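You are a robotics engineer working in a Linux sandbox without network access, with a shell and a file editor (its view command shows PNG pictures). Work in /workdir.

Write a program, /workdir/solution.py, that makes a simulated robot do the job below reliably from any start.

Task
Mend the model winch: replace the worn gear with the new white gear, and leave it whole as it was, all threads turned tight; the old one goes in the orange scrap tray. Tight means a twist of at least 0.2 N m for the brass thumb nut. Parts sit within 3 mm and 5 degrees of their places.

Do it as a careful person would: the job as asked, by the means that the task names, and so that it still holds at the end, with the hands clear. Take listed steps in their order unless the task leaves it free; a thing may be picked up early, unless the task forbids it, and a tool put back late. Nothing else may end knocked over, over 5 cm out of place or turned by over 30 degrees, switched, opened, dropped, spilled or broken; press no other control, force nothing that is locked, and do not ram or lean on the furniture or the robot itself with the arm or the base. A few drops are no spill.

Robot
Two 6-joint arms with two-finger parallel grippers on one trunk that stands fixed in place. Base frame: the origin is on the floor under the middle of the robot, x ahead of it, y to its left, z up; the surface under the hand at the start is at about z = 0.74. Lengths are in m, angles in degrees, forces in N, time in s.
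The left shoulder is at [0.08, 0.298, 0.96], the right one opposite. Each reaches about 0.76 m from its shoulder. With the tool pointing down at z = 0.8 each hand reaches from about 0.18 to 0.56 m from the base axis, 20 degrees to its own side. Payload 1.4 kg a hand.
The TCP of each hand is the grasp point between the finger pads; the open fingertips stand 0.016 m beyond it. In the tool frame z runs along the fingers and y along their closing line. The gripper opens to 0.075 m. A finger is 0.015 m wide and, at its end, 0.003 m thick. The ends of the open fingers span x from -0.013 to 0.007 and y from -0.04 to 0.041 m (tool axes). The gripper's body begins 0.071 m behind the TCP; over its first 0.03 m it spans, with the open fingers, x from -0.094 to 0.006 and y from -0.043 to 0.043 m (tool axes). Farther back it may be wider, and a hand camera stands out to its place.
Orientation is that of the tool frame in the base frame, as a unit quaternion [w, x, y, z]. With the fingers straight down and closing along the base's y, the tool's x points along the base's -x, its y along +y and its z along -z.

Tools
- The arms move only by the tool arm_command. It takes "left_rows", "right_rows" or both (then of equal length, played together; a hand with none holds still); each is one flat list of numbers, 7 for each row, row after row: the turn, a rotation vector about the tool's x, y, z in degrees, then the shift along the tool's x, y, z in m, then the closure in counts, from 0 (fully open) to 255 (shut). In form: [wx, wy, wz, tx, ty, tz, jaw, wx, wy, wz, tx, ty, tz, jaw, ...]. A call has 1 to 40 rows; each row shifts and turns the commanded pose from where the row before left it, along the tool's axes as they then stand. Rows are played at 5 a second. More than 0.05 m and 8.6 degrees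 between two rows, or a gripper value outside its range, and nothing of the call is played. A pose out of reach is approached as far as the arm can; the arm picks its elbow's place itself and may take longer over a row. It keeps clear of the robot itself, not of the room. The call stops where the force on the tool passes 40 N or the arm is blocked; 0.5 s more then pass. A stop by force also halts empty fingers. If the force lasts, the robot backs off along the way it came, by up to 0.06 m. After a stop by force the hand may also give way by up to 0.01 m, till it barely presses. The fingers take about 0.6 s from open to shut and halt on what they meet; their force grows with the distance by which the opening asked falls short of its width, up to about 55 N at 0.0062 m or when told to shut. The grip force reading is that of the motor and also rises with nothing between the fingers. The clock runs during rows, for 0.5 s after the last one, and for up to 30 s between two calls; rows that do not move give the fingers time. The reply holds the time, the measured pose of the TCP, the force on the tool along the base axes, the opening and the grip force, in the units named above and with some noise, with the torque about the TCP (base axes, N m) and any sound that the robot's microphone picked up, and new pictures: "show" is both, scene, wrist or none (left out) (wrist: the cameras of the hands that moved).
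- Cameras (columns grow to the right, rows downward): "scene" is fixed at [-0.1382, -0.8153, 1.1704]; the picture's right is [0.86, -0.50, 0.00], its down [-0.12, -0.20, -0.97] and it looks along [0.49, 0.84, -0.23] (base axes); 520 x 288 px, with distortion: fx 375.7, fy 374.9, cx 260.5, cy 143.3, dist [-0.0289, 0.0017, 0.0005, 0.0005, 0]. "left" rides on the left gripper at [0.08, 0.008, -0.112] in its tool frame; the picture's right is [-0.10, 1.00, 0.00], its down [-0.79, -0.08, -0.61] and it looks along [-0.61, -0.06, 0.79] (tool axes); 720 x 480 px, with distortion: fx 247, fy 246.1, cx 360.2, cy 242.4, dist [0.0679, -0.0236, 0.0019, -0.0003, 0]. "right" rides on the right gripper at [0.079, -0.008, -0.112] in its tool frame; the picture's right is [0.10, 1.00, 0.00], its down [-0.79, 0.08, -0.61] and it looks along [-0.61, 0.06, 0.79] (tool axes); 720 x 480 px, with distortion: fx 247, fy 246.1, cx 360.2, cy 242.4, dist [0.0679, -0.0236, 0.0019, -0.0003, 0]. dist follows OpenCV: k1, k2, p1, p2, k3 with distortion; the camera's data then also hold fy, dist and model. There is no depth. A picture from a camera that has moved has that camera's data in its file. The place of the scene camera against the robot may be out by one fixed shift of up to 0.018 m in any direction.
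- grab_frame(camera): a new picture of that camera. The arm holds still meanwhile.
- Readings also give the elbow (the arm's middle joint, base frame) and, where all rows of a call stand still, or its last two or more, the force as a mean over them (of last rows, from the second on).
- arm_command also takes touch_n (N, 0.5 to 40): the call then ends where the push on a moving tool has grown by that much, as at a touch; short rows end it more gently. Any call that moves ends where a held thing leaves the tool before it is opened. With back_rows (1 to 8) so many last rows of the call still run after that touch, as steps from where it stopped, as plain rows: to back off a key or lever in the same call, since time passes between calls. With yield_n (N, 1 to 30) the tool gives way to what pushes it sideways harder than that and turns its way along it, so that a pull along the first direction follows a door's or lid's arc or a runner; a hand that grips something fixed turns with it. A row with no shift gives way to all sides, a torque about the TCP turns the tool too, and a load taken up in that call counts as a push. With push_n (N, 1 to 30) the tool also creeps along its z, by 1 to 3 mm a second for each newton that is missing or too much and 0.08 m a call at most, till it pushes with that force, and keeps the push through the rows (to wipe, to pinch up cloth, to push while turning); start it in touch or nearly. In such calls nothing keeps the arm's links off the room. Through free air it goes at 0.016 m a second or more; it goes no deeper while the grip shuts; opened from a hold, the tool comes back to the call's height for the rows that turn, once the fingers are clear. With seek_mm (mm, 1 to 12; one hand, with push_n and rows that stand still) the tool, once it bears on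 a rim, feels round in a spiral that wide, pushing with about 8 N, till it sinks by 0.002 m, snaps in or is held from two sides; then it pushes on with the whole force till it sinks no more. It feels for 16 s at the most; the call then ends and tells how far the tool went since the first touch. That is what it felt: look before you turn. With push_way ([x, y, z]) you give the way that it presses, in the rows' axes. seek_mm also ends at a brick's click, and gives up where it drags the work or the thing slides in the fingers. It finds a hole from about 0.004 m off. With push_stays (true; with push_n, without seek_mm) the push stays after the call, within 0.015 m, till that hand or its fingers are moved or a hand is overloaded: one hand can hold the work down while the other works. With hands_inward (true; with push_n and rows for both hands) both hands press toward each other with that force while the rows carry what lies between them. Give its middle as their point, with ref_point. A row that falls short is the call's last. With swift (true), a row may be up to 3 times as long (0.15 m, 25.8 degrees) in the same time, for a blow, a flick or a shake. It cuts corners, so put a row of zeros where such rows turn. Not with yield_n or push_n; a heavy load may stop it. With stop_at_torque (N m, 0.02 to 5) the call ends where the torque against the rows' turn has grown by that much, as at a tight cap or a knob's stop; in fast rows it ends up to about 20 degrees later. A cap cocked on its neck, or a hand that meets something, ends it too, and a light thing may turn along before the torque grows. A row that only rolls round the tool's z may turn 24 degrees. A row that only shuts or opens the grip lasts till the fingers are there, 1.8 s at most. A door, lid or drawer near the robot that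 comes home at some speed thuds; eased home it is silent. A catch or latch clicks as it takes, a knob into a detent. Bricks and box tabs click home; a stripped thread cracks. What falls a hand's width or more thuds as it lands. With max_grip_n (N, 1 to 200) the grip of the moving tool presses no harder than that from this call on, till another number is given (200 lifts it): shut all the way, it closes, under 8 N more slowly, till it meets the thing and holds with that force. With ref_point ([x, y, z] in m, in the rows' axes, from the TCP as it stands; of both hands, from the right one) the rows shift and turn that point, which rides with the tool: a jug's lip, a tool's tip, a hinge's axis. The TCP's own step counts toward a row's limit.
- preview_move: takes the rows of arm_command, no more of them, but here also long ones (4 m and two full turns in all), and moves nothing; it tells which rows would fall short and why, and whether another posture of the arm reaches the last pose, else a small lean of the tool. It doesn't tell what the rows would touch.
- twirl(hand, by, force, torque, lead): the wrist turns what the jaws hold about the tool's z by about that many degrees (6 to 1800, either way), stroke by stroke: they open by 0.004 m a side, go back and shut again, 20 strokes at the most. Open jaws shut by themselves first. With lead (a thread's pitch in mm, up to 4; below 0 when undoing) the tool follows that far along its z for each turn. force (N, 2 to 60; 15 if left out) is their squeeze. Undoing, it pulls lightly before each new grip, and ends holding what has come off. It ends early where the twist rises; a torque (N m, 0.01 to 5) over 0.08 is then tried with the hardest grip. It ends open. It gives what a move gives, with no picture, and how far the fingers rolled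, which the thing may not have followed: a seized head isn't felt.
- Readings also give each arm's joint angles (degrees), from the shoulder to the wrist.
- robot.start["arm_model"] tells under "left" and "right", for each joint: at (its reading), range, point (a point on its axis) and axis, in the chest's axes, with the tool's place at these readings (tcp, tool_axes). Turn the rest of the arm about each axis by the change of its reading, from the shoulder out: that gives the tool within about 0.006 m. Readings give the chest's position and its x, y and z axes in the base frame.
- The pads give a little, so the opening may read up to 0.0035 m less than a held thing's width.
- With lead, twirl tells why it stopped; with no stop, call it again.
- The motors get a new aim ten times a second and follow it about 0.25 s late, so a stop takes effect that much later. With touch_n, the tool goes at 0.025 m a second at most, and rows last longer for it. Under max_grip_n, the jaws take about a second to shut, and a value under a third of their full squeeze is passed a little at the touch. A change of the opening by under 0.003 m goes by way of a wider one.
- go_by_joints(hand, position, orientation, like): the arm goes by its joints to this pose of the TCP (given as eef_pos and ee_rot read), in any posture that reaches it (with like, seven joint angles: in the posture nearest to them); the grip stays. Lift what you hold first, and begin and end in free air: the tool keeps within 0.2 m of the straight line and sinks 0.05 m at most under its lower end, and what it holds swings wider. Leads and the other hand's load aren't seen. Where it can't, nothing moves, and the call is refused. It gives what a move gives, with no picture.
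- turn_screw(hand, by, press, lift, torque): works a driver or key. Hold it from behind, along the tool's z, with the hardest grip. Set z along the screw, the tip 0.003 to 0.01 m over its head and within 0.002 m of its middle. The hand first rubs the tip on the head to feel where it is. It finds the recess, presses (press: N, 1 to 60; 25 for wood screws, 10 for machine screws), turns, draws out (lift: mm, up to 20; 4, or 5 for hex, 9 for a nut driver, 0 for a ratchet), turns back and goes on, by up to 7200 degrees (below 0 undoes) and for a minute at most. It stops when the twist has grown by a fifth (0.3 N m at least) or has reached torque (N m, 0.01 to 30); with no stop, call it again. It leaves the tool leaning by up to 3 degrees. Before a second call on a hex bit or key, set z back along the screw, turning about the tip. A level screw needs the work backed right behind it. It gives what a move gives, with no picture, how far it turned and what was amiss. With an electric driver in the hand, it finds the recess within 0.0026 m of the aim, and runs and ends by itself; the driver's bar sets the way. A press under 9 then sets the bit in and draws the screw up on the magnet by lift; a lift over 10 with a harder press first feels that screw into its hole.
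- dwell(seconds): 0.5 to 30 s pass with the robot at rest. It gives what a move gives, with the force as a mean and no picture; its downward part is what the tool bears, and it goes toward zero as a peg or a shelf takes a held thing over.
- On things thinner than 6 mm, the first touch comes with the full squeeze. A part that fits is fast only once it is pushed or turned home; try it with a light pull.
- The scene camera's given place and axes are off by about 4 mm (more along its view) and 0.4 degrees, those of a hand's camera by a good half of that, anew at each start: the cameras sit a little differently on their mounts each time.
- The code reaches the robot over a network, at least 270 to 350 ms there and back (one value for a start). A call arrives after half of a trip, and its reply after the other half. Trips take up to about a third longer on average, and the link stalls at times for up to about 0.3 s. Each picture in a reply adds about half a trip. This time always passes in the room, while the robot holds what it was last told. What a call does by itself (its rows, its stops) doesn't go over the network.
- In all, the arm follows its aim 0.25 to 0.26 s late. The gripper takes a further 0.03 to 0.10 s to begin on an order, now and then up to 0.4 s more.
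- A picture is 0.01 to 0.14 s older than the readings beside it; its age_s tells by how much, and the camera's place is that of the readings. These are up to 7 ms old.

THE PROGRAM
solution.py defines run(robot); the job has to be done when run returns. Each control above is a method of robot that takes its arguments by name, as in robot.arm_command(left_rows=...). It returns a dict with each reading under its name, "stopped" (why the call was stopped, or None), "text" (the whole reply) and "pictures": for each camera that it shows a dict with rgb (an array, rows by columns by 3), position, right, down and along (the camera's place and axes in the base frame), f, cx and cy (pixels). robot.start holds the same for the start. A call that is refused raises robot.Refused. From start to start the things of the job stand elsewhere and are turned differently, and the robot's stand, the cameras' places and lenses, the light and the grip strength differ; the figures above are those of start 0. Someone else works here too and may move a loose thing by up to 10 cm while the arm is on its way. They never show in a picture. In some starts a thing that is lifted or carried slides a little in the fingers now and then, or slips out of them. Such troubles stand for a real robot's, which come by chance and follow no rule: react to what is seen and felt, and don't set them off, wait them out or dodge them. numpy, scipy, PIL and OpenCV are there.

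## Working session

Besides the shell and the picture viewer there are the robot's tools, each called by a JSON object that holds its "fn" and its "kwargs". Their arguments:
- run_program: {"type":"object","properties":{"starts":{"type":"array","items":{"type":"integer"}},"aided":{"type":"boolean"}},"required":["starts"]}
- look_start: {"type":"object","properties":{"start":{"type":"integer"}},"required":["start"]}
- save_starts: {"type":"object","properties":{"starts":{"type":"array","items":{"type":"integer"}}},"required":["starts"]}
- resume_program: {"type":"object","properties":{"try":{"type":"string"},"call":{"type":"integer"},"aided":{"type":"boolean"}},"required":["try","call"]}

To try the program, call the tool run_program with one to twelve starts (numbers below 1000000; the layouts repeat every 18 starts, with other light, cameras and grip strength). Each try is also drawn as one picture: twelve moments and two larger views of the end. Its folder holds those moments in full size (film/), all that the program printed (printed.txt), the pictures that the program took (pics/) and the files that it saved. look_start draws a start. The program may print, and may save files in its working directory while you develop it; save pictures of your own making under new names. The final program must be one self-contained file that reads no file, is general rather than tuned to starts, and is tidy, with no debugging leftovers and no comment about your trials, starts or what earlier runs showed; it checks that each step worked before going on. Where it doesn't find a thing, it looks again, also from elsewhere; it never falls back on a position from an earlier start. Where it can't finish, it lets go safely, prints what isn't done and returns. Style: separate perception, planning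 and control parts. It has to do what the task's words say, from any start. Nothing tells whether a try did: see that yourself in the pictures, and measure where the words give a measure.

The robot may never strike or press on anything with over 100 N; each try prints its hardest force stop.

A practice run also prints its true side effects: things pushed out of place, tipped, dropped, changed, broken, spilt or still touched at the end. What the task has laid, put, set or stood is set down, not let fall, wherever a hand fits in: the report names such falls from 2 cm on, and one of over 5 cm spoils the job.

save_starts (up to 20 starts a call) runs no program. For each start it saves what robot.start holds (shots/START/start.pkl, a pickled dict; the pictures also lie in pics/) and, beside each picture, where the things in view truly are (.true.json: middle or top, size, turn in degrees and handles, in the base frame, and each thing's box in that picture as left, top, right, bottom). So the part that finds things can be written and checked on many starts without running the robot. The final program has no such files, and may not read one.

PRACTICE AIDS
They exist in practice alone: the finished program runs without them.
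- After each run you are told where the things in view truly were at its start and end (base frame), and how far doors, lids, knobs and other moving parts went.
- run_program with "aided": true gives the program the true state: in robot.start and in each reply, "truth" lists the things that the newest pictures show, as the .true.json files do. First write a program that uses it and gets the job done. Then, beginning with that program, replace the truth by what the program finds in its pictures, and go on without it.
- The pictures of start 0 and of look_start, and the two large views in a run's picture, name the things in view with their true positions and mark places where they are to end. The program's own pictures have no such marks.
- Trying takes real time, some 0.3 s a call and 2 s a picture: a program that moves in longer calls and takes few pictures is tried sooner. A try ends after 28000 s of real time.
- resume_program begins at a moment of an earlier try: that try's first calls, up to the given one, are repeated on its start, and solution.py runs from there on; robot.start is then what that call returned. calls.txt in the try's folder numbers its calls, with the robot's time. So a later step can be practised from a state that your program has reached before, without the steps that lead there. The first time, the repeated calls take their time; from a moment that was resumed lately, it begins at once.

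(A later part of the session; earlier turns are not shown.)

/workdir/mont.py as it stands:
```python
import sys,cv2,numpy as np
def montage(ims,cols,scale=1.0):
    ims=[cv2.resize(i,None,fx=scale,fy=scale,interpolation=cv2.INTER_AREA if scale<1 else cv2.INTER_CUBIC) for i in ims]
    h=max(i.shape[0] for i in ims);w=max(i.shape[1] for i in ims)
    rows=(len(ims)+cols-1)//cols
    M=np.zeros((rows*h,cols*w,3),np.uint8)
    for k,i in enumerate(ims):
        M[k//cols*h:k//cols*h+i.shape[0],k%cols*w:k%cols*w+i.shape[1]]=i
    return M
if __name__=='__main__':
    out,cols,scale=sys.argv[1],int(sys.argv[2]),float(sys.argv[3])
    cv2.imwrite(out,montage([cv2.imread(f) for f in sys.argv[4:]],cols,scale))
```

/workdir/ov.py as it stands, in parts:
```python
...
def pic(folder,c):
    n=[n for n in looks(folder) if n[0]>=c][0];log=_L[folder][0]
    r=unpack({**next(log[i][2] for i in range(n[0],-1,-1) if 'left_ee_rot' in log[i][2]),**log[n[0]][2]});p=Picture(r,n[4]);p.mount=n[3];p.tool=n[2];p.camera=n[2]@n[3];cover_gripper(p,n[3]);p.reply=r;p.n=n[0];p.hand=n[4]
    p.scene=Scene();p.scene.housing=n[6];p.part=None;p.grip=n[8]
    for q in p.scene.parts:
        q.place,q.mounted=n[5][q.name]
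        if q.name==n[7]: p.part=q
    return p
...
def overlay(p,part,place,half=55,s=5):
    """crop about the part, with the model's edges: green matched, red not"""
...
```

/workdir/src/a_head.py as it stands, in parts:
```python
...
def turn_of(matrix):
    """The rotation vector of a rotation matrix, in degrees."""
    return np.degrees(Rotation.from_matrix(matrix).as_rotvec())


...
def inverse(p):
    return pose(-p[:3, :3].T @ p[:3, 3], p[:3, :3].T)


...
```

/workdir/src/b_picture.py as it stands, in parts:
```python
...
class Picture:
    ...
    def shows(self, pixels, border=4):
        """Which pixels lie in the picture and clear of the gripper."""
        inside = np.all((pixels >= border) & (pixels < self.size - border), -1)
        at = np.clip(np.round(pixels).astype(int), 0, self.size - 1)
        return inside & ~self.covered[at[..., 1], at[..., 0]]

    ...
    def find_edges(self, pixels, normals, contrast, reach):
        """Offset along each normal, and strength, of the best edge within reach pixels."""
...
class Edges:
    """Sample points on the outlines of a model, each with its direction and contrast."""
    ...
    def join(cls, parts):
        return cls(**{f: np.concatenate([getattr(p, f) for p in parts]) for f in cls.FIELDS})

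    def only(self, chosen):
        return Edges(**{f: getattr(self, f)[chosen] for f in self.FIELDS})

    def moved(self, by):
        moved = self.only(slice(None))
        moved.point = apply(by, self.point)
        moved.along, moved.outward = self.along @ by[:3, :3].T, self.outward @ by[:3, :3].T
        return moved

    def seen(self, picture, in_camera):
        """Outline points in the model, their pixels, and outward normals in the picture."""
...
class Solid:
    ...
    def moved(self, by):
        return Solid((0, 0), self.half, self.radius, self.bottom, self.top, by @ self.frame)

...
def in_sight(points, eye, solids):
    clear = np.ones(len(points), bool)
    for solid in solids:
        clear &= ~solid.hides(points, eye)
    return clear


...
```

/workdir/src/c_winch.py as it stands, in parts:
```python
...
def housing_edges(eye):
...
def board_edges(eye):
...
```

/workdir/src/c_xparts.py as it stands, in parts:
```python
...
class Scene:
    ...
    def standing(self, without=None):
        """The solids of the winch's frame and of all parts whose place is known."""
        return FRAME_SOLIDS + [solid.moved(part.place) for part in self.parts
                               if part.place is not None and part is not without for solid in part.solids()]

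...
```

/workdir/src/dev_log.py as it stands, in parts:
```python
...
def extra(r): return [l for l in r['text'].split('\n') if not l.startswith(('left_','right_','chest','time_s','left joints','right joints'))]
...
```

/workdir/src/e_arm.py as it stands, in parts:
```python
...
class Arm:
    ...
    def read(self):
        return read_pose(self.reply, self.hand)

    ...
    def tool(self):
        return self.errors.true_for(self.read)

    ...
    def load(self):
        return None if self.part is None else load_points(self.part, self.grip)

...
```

```bash
cd /workdir; cat src/dev_log.py src/dev_trace.py ov.py pics.py an9.py t_plan.py; ls runs/015_start4 | head -20; ls runs/015_start4/pics | head -5
```

```text
import pickle as _pk, os as _os
np.set_printoptions(precision=2,suppress=True,linewidth=200)
def _pack(r):
    r=dict(r)
    if r.get('pictures'): r['pictures']={k:({**v,'rgb':cv2.imencode('.png',np.asarray(v['rgb']),[cv2.IMWRITE_PNG_COMPRESSION,1])[1].tobytes()} if not isinstance(v['rgb'],bytes) else v) for k,v in r['pictures'].items()}
    return r
def unpack(r):
    r=dict(r)
    if r.get('pictures'): r['pictures']={k:({**v,'rgb':cv2.imdecode(np.frombuffer(v['rgb'],np.uint8),1)} if isinstance(v['rgb'],bytes) else v) for k,v in r['pictures'].items()}
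    return r
def stream(folder):
    with open(folder+'/log.pkl','rb') as f:
        while True:
            try: e=_pk.load(f)
            except (EOFError,_pk.UnpicklingError): return
            if isinstance(e[0],list):
                for x in e[0]: yield ('call',)+x
                for n in e[1]: yield ('note',)+n
            else: yield e
def load(folder):
    E=list(stream(folder));return [e[1:] for e in E if e[0]=='call'],[e[1:] for e in E if e[0]=='note']
class Logged:
    def __init__(s,robot,replay=None,out='log.pkl'):
        s.r=robot;s.Refused=robot.Refused;s.n=0;s.upto=0;s.start=robot.start
        if replay:
            s.old=(e for e in stream('/workdir/runs/'+replay[0]) if e[0]=='call');s.upto=replay[1];s.start=unpack(next(s.old)[3])
        s.f=open(out,'wb');s.put('call','start',{},_pack(s.start))
    def put(s,*e): _pk.dump(e,s.f);s.f.flush()
    @property
    def live(s): return s.n>=s.upto
    def __getattr__(s,n):
        def g(**k):
            if s.n<s.upto:
                _,name,args,r=next(s.old)
                if name!=n or args.keys()!=k.keys() or any(np.shape(args[x])!=np.shape(k[x]) for x in k): print('REPLAY DIFFERS',s.n+1,name,n)
                k=args
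            else: r=getattr(s.r,n)(**k)
            s.n+=1;s.put('call',n,k,_pack(r));return unpack(r)
        return g
    def note(s,*a): s.put('note',s.n,*a)
    def dump(s): s.f.close()
def extra(r): return [l for l in r['text'].split('\n') if not l.startswith(('left_','right_','chest','time_s','left joints','right joints'))]
def truth(r,name):
    T=r.get('truth') or []
    return [(t['centre'],t.get('yaw'),t.get('tilt')) for t in T if t['name']==name and 'centre' in t]

import time as _time, traceback as _tb
REPLAY=None
_T={'f':None,'r':None,'d':0,'t':0}
TRUE_NAME={'first thumb nut':'brass thumb nut','second thumb nut':'brass thumb nut','drum':'winch drum','scrap tray':'orange scrap tray'}
def tyaw(t): return yaw_of(t@pose(rotation=POINTING_DOWN))
def tr(*a):
    _T['f'].write('%d %.0fs %s%s\n'%(_T['r'].n,_T['t'],' '*_T['d'],' '.join(str(x) for x in a)));_T['f'].flush()
def mm(p): return '(%.1f %.1f %.1f)'%tuple(p[:3,3]*1e3) if p is not None else None
def _wrap(cls,name,enter=None,leave=None):
    f=getattr(cls,name)
    def g(s,*a,**k):
        if enter: tr(name,enter(s,*a,**k))
        _T['d']+=bool(enter)
        try: out=f(s,*a,**k)
        except Trouble as t:
            if not getattr(t,'told',0): t.told=1;tr('TROUBLE',t);print('TROUBLE',_T['r'].n,t)
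            raise
        finally: _T['d']-=bool(enter)
        if leave: tr('=',name,leave(s,out,*a,**k))
        return out
    setattr(cls,name,g)
def _tru(arm,part):
    T=arm.reply.get('truth') or []
    for t in T:
        if t['name']=='winch repair board' and 'centre' in t: _T['O']=np.array([t['centre'][0]+.04,t['centre'][1],.753])
    c=[((np.array(t['centre'])-_T['O']-part.height/2*Z)*1e3,t) for t in T if t['name']==TRUE_NAME.get(part.name,part.name) and 'centre' in t and 'O' in _T]
    if not c or part.place is None: return ''
    c,t=min(c,key=lambda c:np.linalg.norm(c[0]-part.place[:3,3]*1e3));return 'true(%.0f %.0f %.0f y%.0f t%.0f)'%(*c,t['yaw'],t['tilt'])
def _st(arm):
    t=arm.tool;r=arm.reply
    return '%s %s y%.0f t%.0f gap %.1f F%s M%.2f'%(arm.hand[0],mm(t),tyaw(t),180-tilt_of(t),arm.gap*1e3,r[arm.hand+'_ft_force'],arm.twist())
def _pt(arm,part): return '%s %s y%.1f t%.1f %s'%(part.name[:6],mm(part.place),yaw_of(part.place),tilt_of(part.place),_tru(arm,part)) if part.place is not None else part.name+' ?'
_lc=locate_camera
def locate_camera(p,*a):
    c,f=_lc(p,*a);p.fit=f;return c,f
_fe=fit_edges
def fit_edges(p,*a):
    f=_fe(p,*a);p.last=f;return f
_T['mp']=['','']
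_mp=match_part
def match_part(p,*a):
    o=_mp(p,*a);_T['mp']=_T['mp'][-1:]+['%d/%d'%(p.last.matched,p.last.expected)];return o
_look=Worker.look
def look(s,arm):
    b=arm.tool;p=_look(s,arm);_T['arm']=arm;_T['t']=arm.reply['time_s']
    _T['r'].note('look',p.camera@inverse(arm.mount),arm.mount,arm.hand,{q.name:(q.place,q.mounted) for q in s.scene.parts},s.scene.housing,arm.part and arm.part.name,arm.grip)
    o=offset_between(b,arm.tool)
    tr('look',_st(arm),'fit %d/%d'%(p.fit.matched,p.fit.expected),'' if s.views.get(arm.hand) is p else 'UNLOCATED','jump %.1fmm %.1fd'%(np.linalg.norm(o[3:])*1e3,np.linalg.norm(o[:3])),*([_pt(arm,arm.part),'%s %s'%(*_T['mp'][-2:],)] if arm.part else []))
    return p
Worker.look=look
_play=Arm.play
def play(s,aims,*a,**k):
    try: return _play(s,aims,*a,**k)
    finally:
        _T['t']=s.reply['time_s'];e=[x for x in extra(s.reply) if x.strip() and 'picture' not in x]
        if e: tr('REPLY',_st(s),' | '.join(e)[:300])
Arm.play=play
_wrap(Scene,'measure',leave=lambda s,o,p,part,g=None:('%s %s %d/%d'%(o,_pt(_T['arm'],part),p.last.matched,p.last.expected)))
_wrap(Worker,'find',lambda s,p:p.name)
_wrap(Worker,'park',leave=None)
_wrap(Worker,'travel',lambda s,a,t,**k:'%s %s y%.0f t%.0f'%(a.hand,mm(t),tyaw(t),180-tilt_of(t)))
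_wrap(Worker,'align',leave=lambda s,o,a,g,t,w=None:'%s of %s'%(a.misses(g())*[1e3,1e3,1],t*[1e3,1e3,1]))
_wrap(Worker,'take',lambda s,p,pl:p.name)
_wrap(Worker,'lower',lambda s,a,g,w:mm(g()),lambda s,o,a,*_:'%s %s'%(o,_st(a)))
_wrap(Worker,'set_down',lambda s,a,*_:a.part.name)
_wrap(Worker,'thread',lambda s,a,*_:a.part.name)
_wrap(NutTurner,'__init__',lambda s,w,n,way:'%s %d'%(n.name,way),lambda s,o,*_:'%s tilt %d %d..%d'%(s.arm.hand,s.tilt,s.first,s.last))
_wrap(NutTurner,'stroke',leave=lambda s,o,*a,**k:'%s turns %.2f rise %.1f %s'%(o,s.turns,s.rise*1e3,_st(s.arm)))
_run=run
def run(robot):
    robot=Logged(robot,REPLAY);_T['r']=robot;_T['f']=open('trace.txt','w');t0=_time.time()
    try: _run(robot)
    finally: robot.dump();print('calls',robot.n,'robot time',_T['t'],'real %.0f cpu %.0f'%(_time.time()-t0,_time.process_time()))
import sys,glob
exec(''.join(open(f).read() for f in sorted(glob.glob('/workdir/src/[a-g]_*.py'))+['/workdir/src/dev_log.py']))
from mont import montage
_L={}
def looks(folder):
    if folder not in _L: _L.clear();_L[folder]=load('/workdir/runs/'+folder)
    return [n for n in _L[folder][1] if n[1]=='look']
def pic(folder,c):
    n=[n for n in looks(folder) if n[0]>=c][0];log=_L[folder][0]
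    r=unpack({**next(log[i][2] for i in range(n[0],-1,-1) if 'left_ee_rot' in log[i][2]),**log[n[0]][2]});p=Picture(r,n[4]);p.mount=n[3];p.tool=n[2];p.camera=n[2]@n[3];cover_gripper(p,n[3]);p.reply=r;p.n=n[0];p.hand=n[4]
    p.scene=Scene();p.scene.housing=n[6];p.part=None;p.grip=n[8]
    for q in p.scene.parts:
        q.place,q.mounted=n[5][q.name]
        if q.name==n[7]: p.part=q
    return p
def view(p,centre,half=15,s=12,plane='top',gain=1.0):
    """rectified view: plane 'top' (level) or 'side' (vertical plane through centre facing the camera)"""
    g=(np.arange(-half*s,half*s)+.5)/s*MM;c=np.array(centre)*MM
    if plane=='top': u,v=-Y,-X
    else:
        d=c-p.camera[:3,3];d[2]=0;d=unit(d);u,v=np.cross(d,Z),-Z
    P=c+g[None,:,None]*u+g[:,None,None]*v;px=p.pixels(P).astype(np.float32)
    im=cv2.remap(p.rgb,px[...,0],px[...,1],cv2.INTER_LANCZOS4);im=np.clip(255*(np.clip(im,0,255)/255*gain)**.75,0,255).astype(np.uint8)[...,::-1].copy()
    def draw(pts,col=(0,255,0)):
        pts=np.array(pts)*MM;e=p.camera[:3,3];n=np.cross(u,v);t=((c-e)@n)/((pts-e)@n);q=e+(pts-e)*t[:,None]-c
        for a in np.stack([q@u,q@v],1)/MM*s+half*s: cv2.circle(im,(int(a[0]),int(a[1])),1,col,-1)
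    cv2.putText(im,str(p.n),(2,12),0,.4,(0,255,255))
    return im,draw
def ring(x,y,z,r,n=24): return [(x+r*np.cos(a),y+r*np.sin(a),z) for a in np.linspace(0,2*np.pi,n,endpoint=False)]
def overlay(p,part,place,half=55,s=5):
    """crop about the part, with the model's edges: green matched, red not"""
    ic=inverse(p.camera)@place;e=part.edges(inverse(ic)[:3,3]);pts,px,nm=e.seen(p,ic);sh=p.shows(px)
    off,st=p.find_edges(px,nm,e.contrast,2);c=p.pixels(apply(place,Z*part.height/2));g=(np.arange(-half*s,half*s)+.5)/s
    mx,my=np.meshgrid(c[0]-g,c[1]-g);im=cv2.remap(p.rgb,mx.astype(np.float32),my.astype(np.float32),cv2.INTER_LANCZOS4)
    im=np.clip(255*(np.clip(im,0,255)/255)**.7,0,255).astype(np.uint8)[...,::-1].copy()
    for q,n,o,t,l,v in zip(px,nm,off,st,e.least,sh):
        if v:
            a=(c-q+half)*s;b=(c-q-o*n+half)*s
            if t>l: cv2.line(im,tuple(a.astype(int).tolist()),tuple(b.astype(int).tolist()),(0,255,255))
            cv2.circle(im,tuple(a.astype(int).tolist()),1,(0,255,0) if t>l and abs(o)<.9 else (0,0,255),-1)
    cv2.putText(im,str(p.n),(2,12),0,.4,(0,255,255));return im
import sys
exec(open('/workdir/solution.py').read())
from mont import montage
# pics.py folder out cols scale x0,y0,x1,y1 calls...
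log,notes=load(sys.argv[1]);x0,y0,x1,y1=map(int,sys.argv[5].split(','));ims=[]
for c in sys.argv[6:]:
    c=str(next(i for i in range(int(c),len(log)) if log[i][2].get("pictures")));r=unpack(log[int(c)][2]);im=list(r['pictures'].values())[0]['rgb'][::-1,::-1,::-1][y0:y1,x0:x1].copy()
    cv2.putText(im,c,(2,12),0,.4,(0,255,255));ims.append(im)
cv2.imwrite(sys.argv[2],montage(ims,int(sys.argv[3]),float(sys.argv[4])))
exec(open('/workdir/ov.py').read())
def series(F,h):
    log,notes=load('/workdir/runs/'+F);ch=Chain(log[0][2],h);aim=read_pose(log[0][2],h);A=[];R=[];N=[];Q=[];info=[]
    for i,(n,k,r) in enumerate(log):
        if h+'_rows' in k:
            rows=np.array(k[h+'_rows']).reshape(-1,7)
            for w in rows: aim=aim@pose(w[3:6],turn(w[:3],1))
            if r['stopped'] or 'out of reach' in r['text']: aim=read_pose(r,h)
            A.append(aim);R.append(read_pose(r,h));N.append(i);Q.append(np.array(r[h+'_joint angles'])[ch.used]);info.append((len(rows),r[h+'_finger_gap']))
    return np.array(N),ch.solve(A)[0],ch.solve(R)[0],np.array(Q),np.array(A),np.array(R),info
if __name__=='__main__':
    N,qa,qr,Q,A,R,info=series(sys.argv[1],sys.argv[2])
    for k in range(1,len(N)):
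        if int(sys.argv[3])<=N[k]<=int(sys.argv[4]):
            f=lambda v:' '.join('%5.2f'%x for x in v)
            print(N[k],info[k][0],'| dcmd',f(np.clip(qa[k]-qa[k-1],-9,9)),'| dq',f(np.clip(qr[k]-qr[k-1],-9,9)),'| lead',f(qa[k]-qr[k]),'| dx',f(np.clip((R[k]-R[k-1])[:3,3]*1e3,-9,9)))
import pickle,json,time,sys,glob
exec(''.join(open(f).read() for f in sorted(glob.glob('src/[a-g]_*.py'))))
np.set_printoptions(precision=1,suppress=True,linewidth=160)
class R: pass
def things(s):
    T={}
    for c in ('left','right','scene'):
        for t in json.load(open(f'shots/{s}/pics/000_{c}.true.json'))['things']:
            if 'centre' in t: T[t['name']]=t
    return T
def desc(tool): return 'y%d t%d'%(yaw_of(tool@pose(rotation=POINTING_DOWN)),round(180-tilt_of(tool)))
for s in map(int,sys.argv[1:]):
    r=R();r.start=pickle.load(open(f'shots/{s}/start.pkl','rb'));T=things(s);O=np.array(T['winch housing']['centre']);O[2]=.753
    t0=time.time();w=Worker(r);w.get_bearings();sc=w.scene;out=[f'{s} {O[:2].round(3).tolist()} views {[h[0] for h in w.views]}']
    for part,name in ((sc.white,'white gear'),(sc.tray,'orange scrap tray')):
        if name not in T: out.append('NO TRUTH '+name);part.place=pose((.07,-.05,0));continue
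        c=np.array(T[name]['centre'])-O;c[2]=0
        L=[l for p in w.views.values() for l in sc.leads(p,part)]
        out.append('%s %s leads %s'%(name[:5],(c[:2]*1e3).round(),[int(np.linalg.norm(l[:3,3]-c)*1e3) for l in L]))
        part.place=pose(c,turn(Z,T[name]['yaw']))
    def use(a):
        for b in w.arms: b.parked=b is not a
    def xfer(part,places,mount=False):
        pl=plan_grip(w.arms,sc,part,places)
        if pl is None: out.append(f'[{part.name[:5]} NONE]');part.mounted=mount;part.place=places[0];return
        a,tool=pl;use(a);c,place,t2=plan_release(a,sc,part,inverse(part.place)@tool,places)
        out.append(f'[{part.name[:5]} {a.hand[0]} {desc(tool)}>{desc(t2)} {(place[:2,3]*1e3).round().astype(int)}]');part.place=place;part.mounted=mount
    for n in sc.nuts:
        a,tilt,lo,hi=plan_strokes(w.arms,n.place);use(a);out.append(f'<{a.hand[0]} t{tilt} {hi-lo}>')
        n.place=raised(n.place,6*MM);xfer(n,free_places(sc,n))
    xfer(sc.bar,free_places(sc,sc.bar));xfer(sc.drum,free_places(sc,sc.drum));xfer(sc.worn,tray_places(sc))
    for p in (sc.white,sc.drum,sc.bar): xfer(p,[sc.seat(p)],True)
    for n in sc.nuts: xfer(n,[sc.seat(n,.08)],True)
    print(' '.join(out),'%.0fs'%(time.time()-t0),flush=True)
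calls.txt
film
film.png
log.pkl
pics
printed.txt
solution.py
trace.txt
000_left.json
000_left.png
000_right.json
000_right.png
000_scene.json
```

View /workdir/start0/pics/000_left.png

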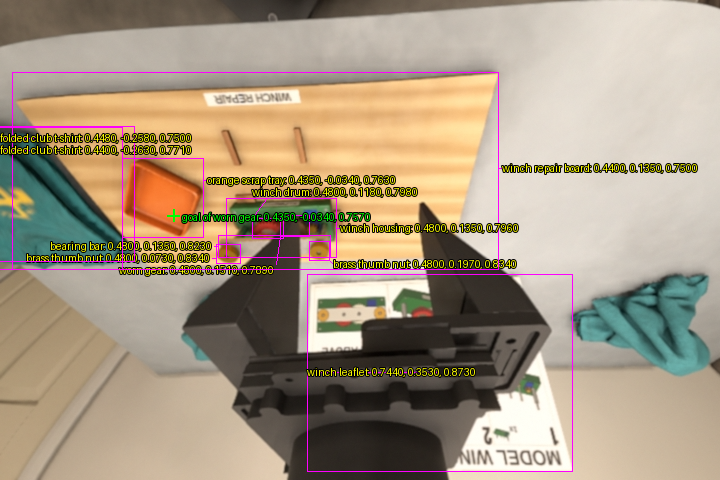

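```bash
cd /workdir; awk '$1>=180 && $1<=230' runs/015_start0/trace.txt | cut -c1-230; echo; awk '$1>=112 && $1<=150' runs/015_start4/trace.txt | cut -c1-200
```

```text
185 409s look l (1.0 -60.7 98.6) y-135 t8 gap 44.9 F[-2.0, 0.4, 0.6] M0.00 fit 120/154  jump 2.0mm 0.3d
185 409s = measure True second (-0.5 -61.9 79.7) y-0.0 t0.0 true(0 -62 80 y25 t0) 35/92
185 409s = align [1.41 1.21 0.21] of [1.5 1.8 3. ]
186 411s take second thumb nut
186 411s  travel left (-3.5 -60.8 99.9) y-20 t8
188 417s   look l (-4.4 -62.7 125.7) y-20 t8 gap 44.9 F[-0.9, 0.3, -0.2] M-0.02 fit 135/137  jump 0.9mm 0.3d
191 419s  look l (-2.8 -60.6 116.4) y-20 t8 gap 44.9 F[0.2, -0.2, 0.1] M-0.03 fit 129/133  jump 0.6mm 0.1d
191 419s  = measure True second (-0.4 -61.9 80.1) y-0.0 t0.0 true(0 -62 80 y25 t0) 44/92
191 419s  = align [0.76 0.46 0.44] of [2.  2.5 3. ]
198 426s  look l (-2.2 -59.5 101.8) y-20 t8 gap 44.9 F[-0.1, -0.7, -0.3] M0.01 fit 123/125  jump 2.1mm 0.3d
198 426s  = measure True second (-0.5 -61.9 80.1) y-0.0 t0.0 true(0 -62 80 y25 t0) 42/92
202 430s  look l (-3.7 -60.1 99.9) y-20 t8 gap 44.9 F[4.5, -1.8, 0.5] M-0.01 fit 126/128  jump 1.0mm 0.1d
202 430s  = measure True second (-0.5 -61.9 80.1) y-0.0 t0.0 true(0 -62 80 y25 t0) 40/92
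202 430s  = align [0.8  0.38 0.24] of [1.  1.2 2. ]
204 434s  look l (-4.0 -60.6 99.0) y-20 t8 gap 24.7 F[1.6, -0.2, 2.6] M0.00 fit 127/130  jump 1.4mm 0.3d
204 434s  = measure True second (-0.5 -61.9 79.6) y-0.0 t0.0 true(0 -62 80 y26 t0) 24/52
207 437s  look l (-3.9 -60.7 117.4) y-20 t8 gap 24.7 F[-4.2, 1.8, -0.9] M-0.01 fit 133/134  jump 0.4mm 0.1d second (2.8 -63.8 94.4) y-0.1 t15.6 true(0 -62 99 y26 t0) 17/52 26/53
207 437s set_down second thumb nut
207 437s  travel left (-132.9 -110.1 20.2) y-40 t23
209 442s   look l (-134.6 -109.3 71.2) y-40 t23 gap 24.7 F[2.4, -1.8, -1.8] M0.02 fit 114/139  jump 2.4mm 0.8d second (-127.6 -115.9 52.9) y-19.7 t13.4 true(-129 -113 55 y7 t15) 7/54 27/52
212 445s  look l (-125.9 -115.4 44.0) y-40 t9 gap 24.7 F[-0.7, 0.3, 0.2] M0.00 fit 104/121  jump 0.8mm 0.4d second (-122.9 -118.3 31.5) y-20.4 t13.4 true(-122 -118 26 y5 t2) 13/49 29/50
215 448s  look l (-120.2 -119.2 34.3) y-40 t3 gap 24.7 F[-2.1, 1.3, -0.5] M-0.04 fit 112/121  jump 3.7mm 1.1d second (-119.1 -120.1 21.1) y-19.8 t1.5 true(-119 -120 16 y6 t11) 25/50 29/53
218 450s  look l (-122.7 -117.0 35.8) y-40 t5 gap 24.7 F[-2.1, 2.8, -0.9] M0.03 fit 114/123  jump 1.2mm 0.4d second (-121.8 -117.7 22.6) y-20.2 t0.6 true(-121 -117 18 y6 t13) 25/50 29/53
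218 450s  = align [1.76 1.39 0.65] of [2.  2.5 3. ]
218 450s  lower (-123.8 -118.2 13.1)
223 457s   look l (-123.6 -117.2 19.4) y-40 t5 gap 24.7 F[0.2, -0.8, 5.4] M0.04 fit 87/95  jump 2.1mm 0.4d second (-122.8 -117.9 6.2) y-20.3 t0.6 true(-122 -117 2 y6 t13) 25/50 29/53
223 457s  = lower False l (-123.6 -117.2 19.4) y-40 t5 gap 24.7 F[0.2, -0.8, 5.4] M0.04
223 457s  TROUBLE the second thumb nut does not get down

112 254s  look l (14.5 -52.2 109.7) y-96 t32 gap 45.1 F[7.7, -0.4, 0.0] M0.09 fit 69/158 UNLOCATED jump 0.0mm 0.0d
112 254s  = measure False second (-0.5 -61.8 74.0) y-0.0 t0.0 true(-1 -62 74 y-90 t0) 0/90
118 260s  look l (13.0 -51.9 108.7) y-95 t32 gap 45.1 F[4.2, 0.1, -0.2] M0.01 fit 76/158 UNLOCATED jump 0.0mm 0.0d
118 260s  = measure False second (-0.5 -61.8 74.0) y-0.0 t0.0 true(-1 -62 75 y-90 t1) 3/87
124 266s  look l (12.8 -52.3 108.4) y-95 t32 gap 45.1 F[2.9, 0.4, 0.6] M0.04 fit 68/150 UNLOCATED jump 0.0mm 0.0d
124 266s  = measure False second (-0.5 -61.8 74.0) y-0.0 t0.0 true(-1 -62 75 y-90 t0) 3/87
124 266s  = align [12.97  0.11  1.86] of [2.  2.5 3. ]
124 266s = __init__ left tilt 32 265..405
131 273s look l (8.4 -52.3 92.9) y-95 t32 gap 44.8 F[3.5, -0.9, 1.3] M0.00 fit 60/145 UNLOCATED jump 0.0mm 0.0d
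131 273s = measure False second (-0.5 -61.8 74.0) y-0.0 t0.0 true(-1 -62 74 y-90 t0) 3/81
137 279s look l (13.2 -57.9 116.9) y-96 t34 gap 44.9 F[6.8, -0.7, -0.1] M0.02 fit 39/147 UNLOCATED jump 0.0mm 0.0d
137 279s = measure False second (-0.5 -61.8 74.0) y-0.0 t0.0 true(-16 -62 80 y-90 t12) 6/92
143 285s look l (5.0 -53.0 99.5) y-95 t32 gap 44.8 F[4.3, -0.8, -1.5] M0.11 fit 71/155 UNLOCATED jump 0.0mm 0.0d
143 285s = measure False second (-0.5 -61.8 74.0) y-0.0 t0.0 true(-5 -62 76 y-90 t3) 4/92
149 291s look l (10.1 -53.9 97.0) y-96 t32 gap 44.9 F[-0.9, 1.9, -1.3] M0.06 fit 77/153 UNLOCATED jump 0.0mm 0.0d
149 291s = measure False second (-0.5 -61.8 74.0) y-0.0 t0.0 true(-1 -62 74 y-90 t0) 3/75
149 291s = align [10.22  2.8   1.58] of [1.5 1.8 3. ]
```

```bash
cd /workdir; cat > /tmp/a.py <<'E'
exec(open('/workdir/ov.py').read())
ims=[]
for c in (198,202,204,207,209,212):
    p=pic('015_start0',c);part=p.scene.nuts[1]
    if c==204: g=inverse(part.place)@p.tool
    place=part.place if c<=204 else p.tool@inverse(g)
    ims.append(overlay(p,part,place,45,5))
cv2.imwrite('v/a.png',montage(ims,3,1))
E
python /tmp/a.py; awk '$1>=95 && $1<=112' runs/015_start4/trace.txt | cut -c1-200; python pics.py runs/015_start4 v/b.png 2 1 0,0,720,480 100 106 112 131
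```

```text
96 232s  look l (-51.5 132.2 39.1) y0 t29 gap 44.4 F[2.7, -0.5, -1.2] M-0.01 fit 104/132  jump 1.5mm 0.1d
96 232s  = measure True first  (-39.6 129.9 0.0) y10.1 t0.0 true(-39 129 0 y-132 t0) 45/94
96 232s __init__ second thumb nut 1
96 232s  travel left (0.3 -52.5 94.2) y-95 t32
99 241s   look l (13.4 -51.4 152.8) y-95 t33 gap 44.4 F[4.3, -1.2, -0.8] M-0.01 fit 141/161  jump 35.0mm 6.2d
106 248s  look l (15.2 -53.0 107.8) y-96 t32 gap 45.1 F[7.6, -0.9, 3.3] M0.04 fit 67/149 UNLOCATED jump 0.0mm 0.0d
106 248s  = measure False second (-0.5 -61.8 74.0) y-0.0 t0.0 true(-1 -62 74 y-90 t0) 0/88
112 254s  look l (14.5 -52.2 109.7) y-96 t32 gap 45.1 F[7.7, -0.4, 0.0] M0.09 fit 69/158 UNLOCATED jump 0.0mm 0.0d
112 254s  = measure False second (-0.5 -61.8 74.0) y-0.0 t0.0 true(-1 -62 74 y-90 t0) 0/90
```

View /workdir/v/a.png

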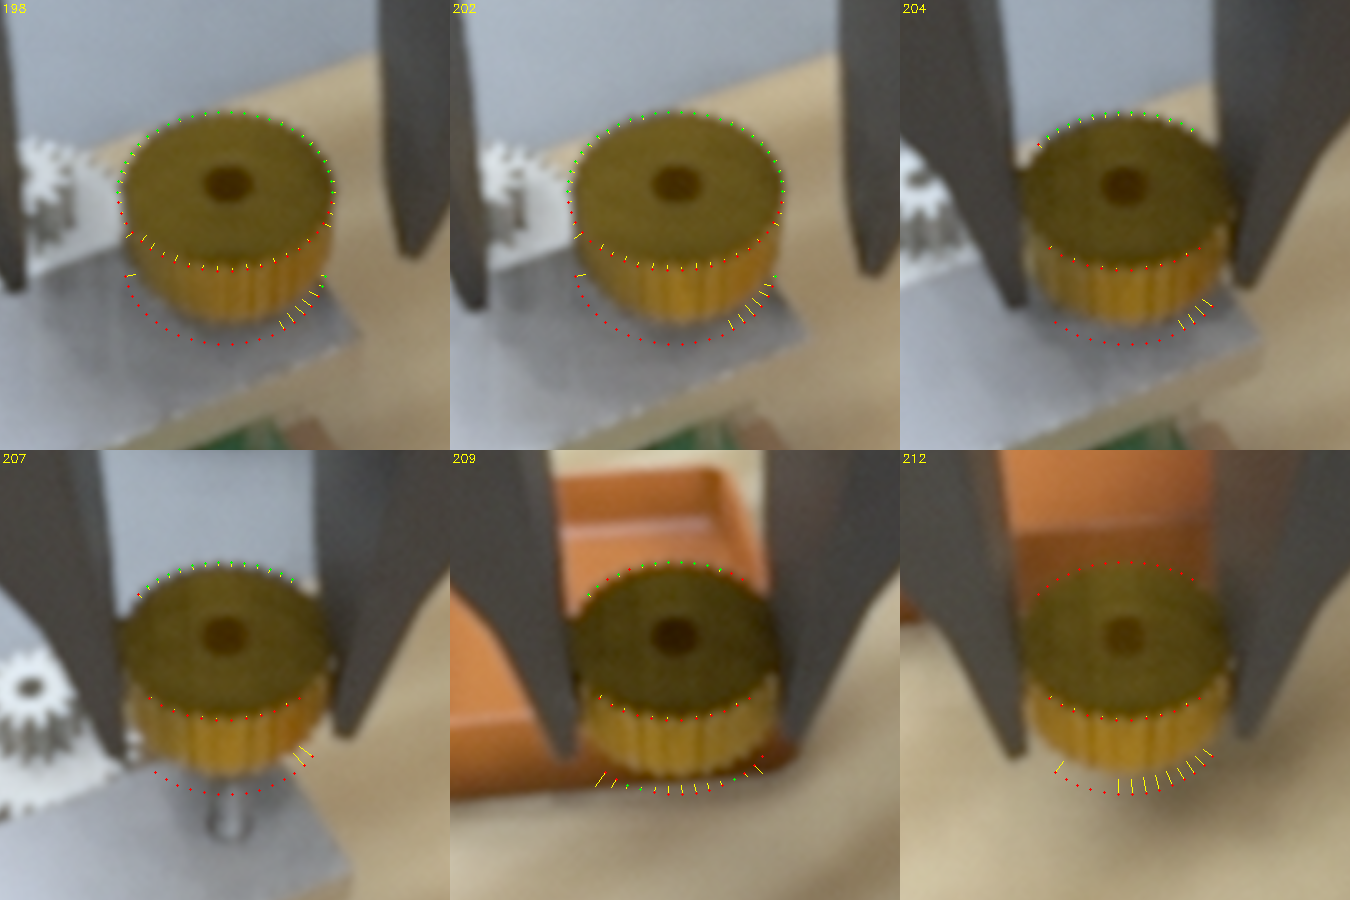

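View /workdir/v/b.png

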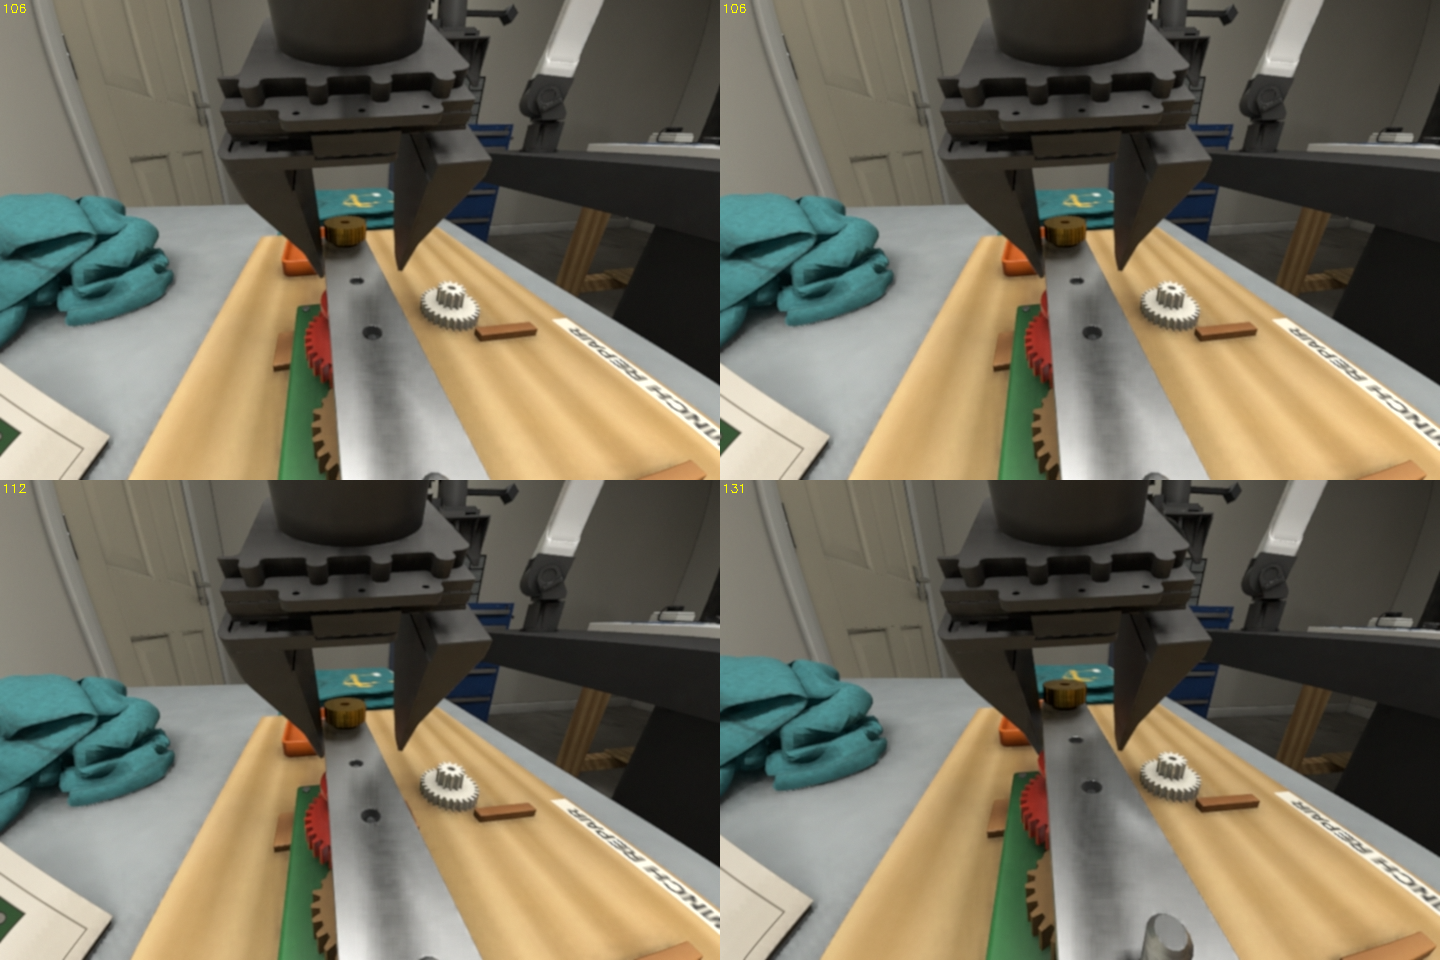

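```bash
cd /workdir; python an9.py 015_start4 left 96 125; cat > /tmp/a.py <<'E'
exec(open('/workdir/ov.py').read())
log,notes=load('runs/015_start4')
for i in range(95,113):
    n,k,r=log[i]
    if 'left_eef_pos' in r: print(i,n,len(k.get('left_rows',[]))//7,r['left_eef_pos'],r['left_joint angles'],r['left_ft_force'],extra(r))
print(log[0][2]['arm_model']['left']['range'])
for c in (96,99):
    p=pic('015_start4',c);print(c,p.tool[:3,3]*1e3,p.read_tool[:3,3]*1e3,turn_of(p.tool[:3,:3]@p.read_tool[:3,:3].T))
E
python /tmp/a.py
```

```text
96 5 | dcmd -0.13 -3.49 -1.02  4.37 -0.08 -0.02 | dq  0.07 -2.92 -1.01  4.28  0.11  0.06 | lead -0.05  0.38 -1.16  0.42  0.09  0.09 | dx -1.10 -0.10  9.00
97 6 | dcmd -0.08 -7.15 -5.00  9.00  0.04  0.02 | dq -0.26 -7.34 -4.80  9.00 -0.08 -0.13 | lead  0.13  0.57 -1.35  0.49  0.22  0.24 | dx  0.00  1.80  9.00
98 1 | dcmd  0.05 -0.34 -0.34  0.38 -0.24  0.18 | dq -0.00 -0.35 -0.42  0.40 -0.42  0.07 | lead  0.19  0.58 -1.27  0.47  0.40  0.35 | dx  1.50 -1.40  4.10
99 21 | dcmd  9.00  9.00 -9.00  9.00 -9.00 -9.00 | dq  9.00  9.00 -9.00  9.00 -9.00 -9.00 | lead  0.08  6.44 -13.76  5.61  0.11 -0.24 | dx  9.00 -9.00  9.00
100 2 | dcmd  0.35 -1.49  9.00 -6.18  0.02  0.07 | dq  0.15 -2.58  6.85 -5.76  0.13 -0.30 | lead  0.27  7.53 -6.87  5.20 -0.01  0.12 | dx  4.00 -2.40 -7.70
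101 1 | dcmd  0.32  8.65 -9.00  9.00 -0.35  0.09 | dq  0.02  7.93 -6.66  5.86  0.46 -0.14 | lead  0.57  8.26 -14.58  9.98 -0.83  0.36 | dx -9.00  6.40 -9.00
102 1 | dcmd  0.29 -3.82  6.62 -3.56 -0.75 -0.07 | dq  0.02 -2.64  2.71 -4.61 -0.12 -0.23 | lead  0.84  7.08 -10.67 11.03 -1.45  0.53 | dx  9.00 -5.60  9.00
103 1 | dcmd  0.01  2.21 -3.43  1.76  0.14  0.14 | dq  0.06  2.52 -3.94  2.84  0.09 -0.05 | lead  0.78  6.77 -10.16  9.96 -1.40  0.72 | dx -2.90  0.70 -4.70
104 1 | dcmd -0.02  0.00  0.01 -0.06 -0.09  0.12 | dq -0.00 -0.34  0.31 -1.03 -0.03  0.02 | lead  0.76  7.11 -10.46 10.93 -1.45  0.82 | dx  3.70 -1.40  1.50
105 1 | dcmd -0.04  0.06 -0.00  0.04  0.27  0.06 | dq  0.02  0.95 -1.11  0.93  0.03  0.08 | lead  0.70  6.22 -9.36 10.04 -1.21  0.81 | dx -2.00  0.60 -3.40
107 1 | dcmd -0.06 -0.19  0.00  0.19  0.03 -0.01 | dq -0.03 -0.64  1.65 -0.71  0.00 -0.11 | lead  0.67  6.66 -11.01 10.95 -1.19  0.90 | dx -1.30  0.80 -1.60
108 1 | dcmd -0.02 -0.34 -0.31  0.46 -0.08  0.17 | dq  0.01  0.03 -0.18  0.04 -0.05  0.04 | lead  0.64  6.30 -11.14 11.38 -1.22  1.03 | dx  0.30 -0.40  0.60
109 1 | dcmd -0.05  0.86 -2.92  2.00  0.03  0.13 | dq  0.04 -2.34  2.58 -2.46 -0.04  0.35 | lead  0.56  9.49 -16.63 15.83 -1.14  0.80 | dx  5.20 -2.40  9.00
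110 1 | dcmd -0.04 -0.57  2.34 -1.42  0.66 -0.20 | dq -0.00  0.54  0.49  1.32  0.41 -0.10 | lead  0.52  8.38 -14.78 13.08 -0.89  0.70 | dx -7.60  4.00 -6.90
111 1 | dcmd  0.02  0.34 -0.81  0.41 -0.33 -0.13 | dq -0.01  0.95 -2.06  0.67 -0.12 -0.15 | lead  0.54  7.78 -13.53 12.82 -1.10  0.71 | dx  2.60 -1.20  0.70
113 1 | dcmd -0.02 -0.31  0.62 -0.33 -0.10 -0.03 | dq  0.02 -0.50  1.29 -0.60  0.12  0.05 | lead  0.50  7.97 -14.21 13.08 -1.32  0.63 | dx -1.10  0.60 -1.30
114 1 | dcmd -0.02  0.15 -0.66  0.42 -0.36 -0.09 | dq -0.04  0.96 -2.07  1.31 -0.22 -0.34 | lead  0.52  7.16 -12.80 12.18 -1.47  0.88 | dx  0.20 -0.30  0.80
115 1 | dcmd -0.02 -0.96  1.74 -1.04 -0.24  0.46 | dq -0.01 -0.15  0.08 -0.08 -0.05  0.20 | lead  0.51  6.35 -11.14 11.23 -1.66  1.14 | dx  0.20 -0.20  1.00
116 1 | dcmd  0.01  0.09 -0.00 -0.14 -0.09  0.14 | dq  0.01 -0.10  0.14 -0.09 -0.00  0.19 | lead  0.51  6.55 -11.28 11.18 -1.74  1.09 | dx -0.10 -0.10  0.30
117 1 | dcmd -0.00  0.15 -0.00 -0.08 -0.08 -0.18 | dq  0.01 -0.05  0.45 -0.23  0.10  0.13 | lead  0.49  6.75 -11.73 11.33 -1.92  0.78 | dx -0.60  0.40 -1.60
119 1 | dcmd -0.01 -0.07  0.00  0.07 -0.18 -0.20 | dq -0.09  0.80 -1.60  1.06 -0.32 -0.24 | lead  0.58  5.88 -10.13 10.34 -1.78  0.83 | dx -0.10  0.00  0.30
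120 1 | dcmd  0.08 -0.05 -0.06  0.05  0.02  0.04 | dq  0.02  0.37 -0.79  0.41  0.00  0.03 | lead  0.63  5.45 -9.40  9.98 -1.77  0.84 | dx  0.20 -0.30  0.20
121 1 | dcmd  0.05  0.84 -1.87  1.03  0.03 -0.04 | dq  0.01 -1.49  2.33 -1.89 -0.01 -0.06 | lead  0.68  7.78 -13.60 12.90 -1.72  0.86 | dx  2.60 -1.00  2.70
122 1 | dcmd  0.03 -0.21  0.86 -0.56  0.32  0.06 | dq  0.01  0.66 -0.49  0.82  0.13  0.01 | lead  0.69  6.91 -12.26 11.52 -1.53  0.91 | dx -2.90  1.30 -3.60
123 1 | dcmd  0.04  0.61 -1.59  0.93 -0.09  0.04 | dq  0.04  1.57 -3.21  1.87 -0.02  0.06 | lead  0.69  5.95 -10.64 10.57 -1.60  0.89 | dx  0.00 -0.40  0.30
125 2 | dcmd  0.01 -3.87  9.00 -6.49 -0.19 -0.09 | dq -0.07 -5.40  9.00 -8.62 -0.30 -0.15 | lead  0.78  7.47 -8.81 12.70 -1.49  0.95 | dx  9.00 -5.00  7.10
95 arm_command 1 [0.4825, 0.266, 0.7635] [6.1, 36.8, 0.0, 109.9, 8.5, 95.1, 4.4] [-0.7, 0.5, 1.3] []
96 arm_command 5 [0.4814, 0.2659, 0.784] [6.2, 33.8, 0.0, 109.0, 12.7, 95.1, 4.5] [2.7, -0.5, -1.2] []
97 arm_command 6 [0.4814, 0.2677, 0.8458] [5.9, 26.6, 0.0, 104.0, 25.0, 95.0, 4.4] [0.1, -0.6, -1.1] []
98 arm_command 1 [0.4829, 0.2663, 0.8499] [5.9, 26.1, 0.0, 103.8, 25.2, 94.8, 4.5] [0.0, 0.0, -0.9] []
99 arm_command 21 [0.5266, 0.0883, 0.8711] [19.4, 67.2, 0.0, 25.4, 84.6, 60.6, -73.8] [4.3, -1.2, -0.8] []
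100 arm_command 2 [0.5306, 0.0859, 0.8634] [19.6, 65.0, 0.0, 31.6, 79.1, 60.8, -74.1] [-4.0, 3.6, 6.2] []
101 arm_command 1 [0.516, 0.0923, 0.8246] [19.6, 72.9, 0.0, 24.9, 85.1, 61.2, -74.3] [5.4, -1.3, 0.4] []
102 arm_command 1 [0.5303, 0.0867, 0.8348] [19.6, 70.0, 0.0, 28.2, 80.1, 61.1, -74.5] [2.3, 0.6, 0.3] []
103 arm_command 1 [0.5274, 0.0874, 0.8301] [19.6, 72.8, 0.0, 23.6, 83.4, 61.2, -74.5] [1.8, 1.8, 1.2] []
104 arm_command 1 [0.5311, 0.086, 0.8316] [19.6, 72.0, 0.0, 24.8, 81.7, 61.1, -74.5] [4.9, -1.1, 0.8] []
105 arm_command 1 [0.5291, 0.0866, 0.8282] [19.6, 73.0, 0.0, 23.7, 82.8, 61.1, -74.6] [7.6, -0.9, 3.3] []
107 arm_command 1 [0.5278, 0.0874, 0.8266] [19.6, 72.6, 0.0, 24.7, 82.4, 61.1, -74.6] [0.1, 0.5, -0.1] []
108 arm_command 1 [0.5281, 0.087, 0.8272] [19.6, 72.9, 0.0, 24.0, 82.7, 61.1, -74.6] [3.4, 0.2, -0.1] []
109 arm_command 1 [0.5333, 0.0846, 0.8362] [19.7, 70.1, 0.0, 27.6, 79.7, 61.1, -74.2] [1.5, 0.2, -0.8] []
110 arm_command 1 [0.5257, 0.0886, 0.8293] [19.7, 70.9, 0.0, 27.5, 81.3, 61.5, -74.3] [6.8, -1.3, -0.3] []
111 arm_command 1 [0.5283, 0.0874, 0.83] [19.7, 71.8, 0.0, 25.6, 81.9, 61.4, -74.4] [7.7, -0.4, 0.0] []
[[-148.0, 173.0], [-88.0, 118.0], [0.0, 0.0], [2.0, 175.0], [-88.0, 88.0], [2.0, 178.0], [-118.0, 118.0]]
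96 [-51.55 132.22  39.1 ] [481.4 265.9 784. ] [-2.12 -4.09  0.23]
99 [ 13.4  -51.4  152.85] [526.6  88.3 871.1] [-4.66 -9.25  1.26]
```

```bash
cd /workdir; cat >> ov.py <<'E'
def whole(p,camera=None,s=2,extra=None):
    """whole picture, upright, with the locating model's edges"""
    cam=p.camera if camera is None else camera;ic=inverse(cam);eye=cam[:3,3];sc=p.scene
    e=Edges.join([housing_edges(eye).moved(sc.housing),board_edges(eye)]);e=e.only(in_sight(e.point,eye,sc.standing()))
    if extra is not None: e=Edges.join([e,extra])
    pts,px,nm=e.seen(p,ic);sh=p.shows(px);off,st=p.find_edges(px,nm,e.contrast,2)
    im=cv2.resize(np.clip(p.rgb,0,255).astype(np.uint8)[...,::-1],None,fx=s,fy=s,interpolation=cv2.INTER_CUBIC)
    for q,o,t,l,v in zip(px,off,st,e.least,sh):
        if v: cv2.circle(im,tuple(((q+.5)*s).astype(int).tolist()),2,(0,255,0) if t>l and abs(o)<.9 else (0,0,255),-1)
    im=im[::-1,::-1].copy();cv2.putText(im,str(p.n),(2,12),0,.4,(0,255,255));return im
E
cat > /tmp/a.py <<'E'
exec(open('/workdir/ov.py').read())
p=pic('015_start4',99);cv2.imwrite('v/a.png',whole(p))
E
python /tmp/a.py
```

```text
(no output)
```

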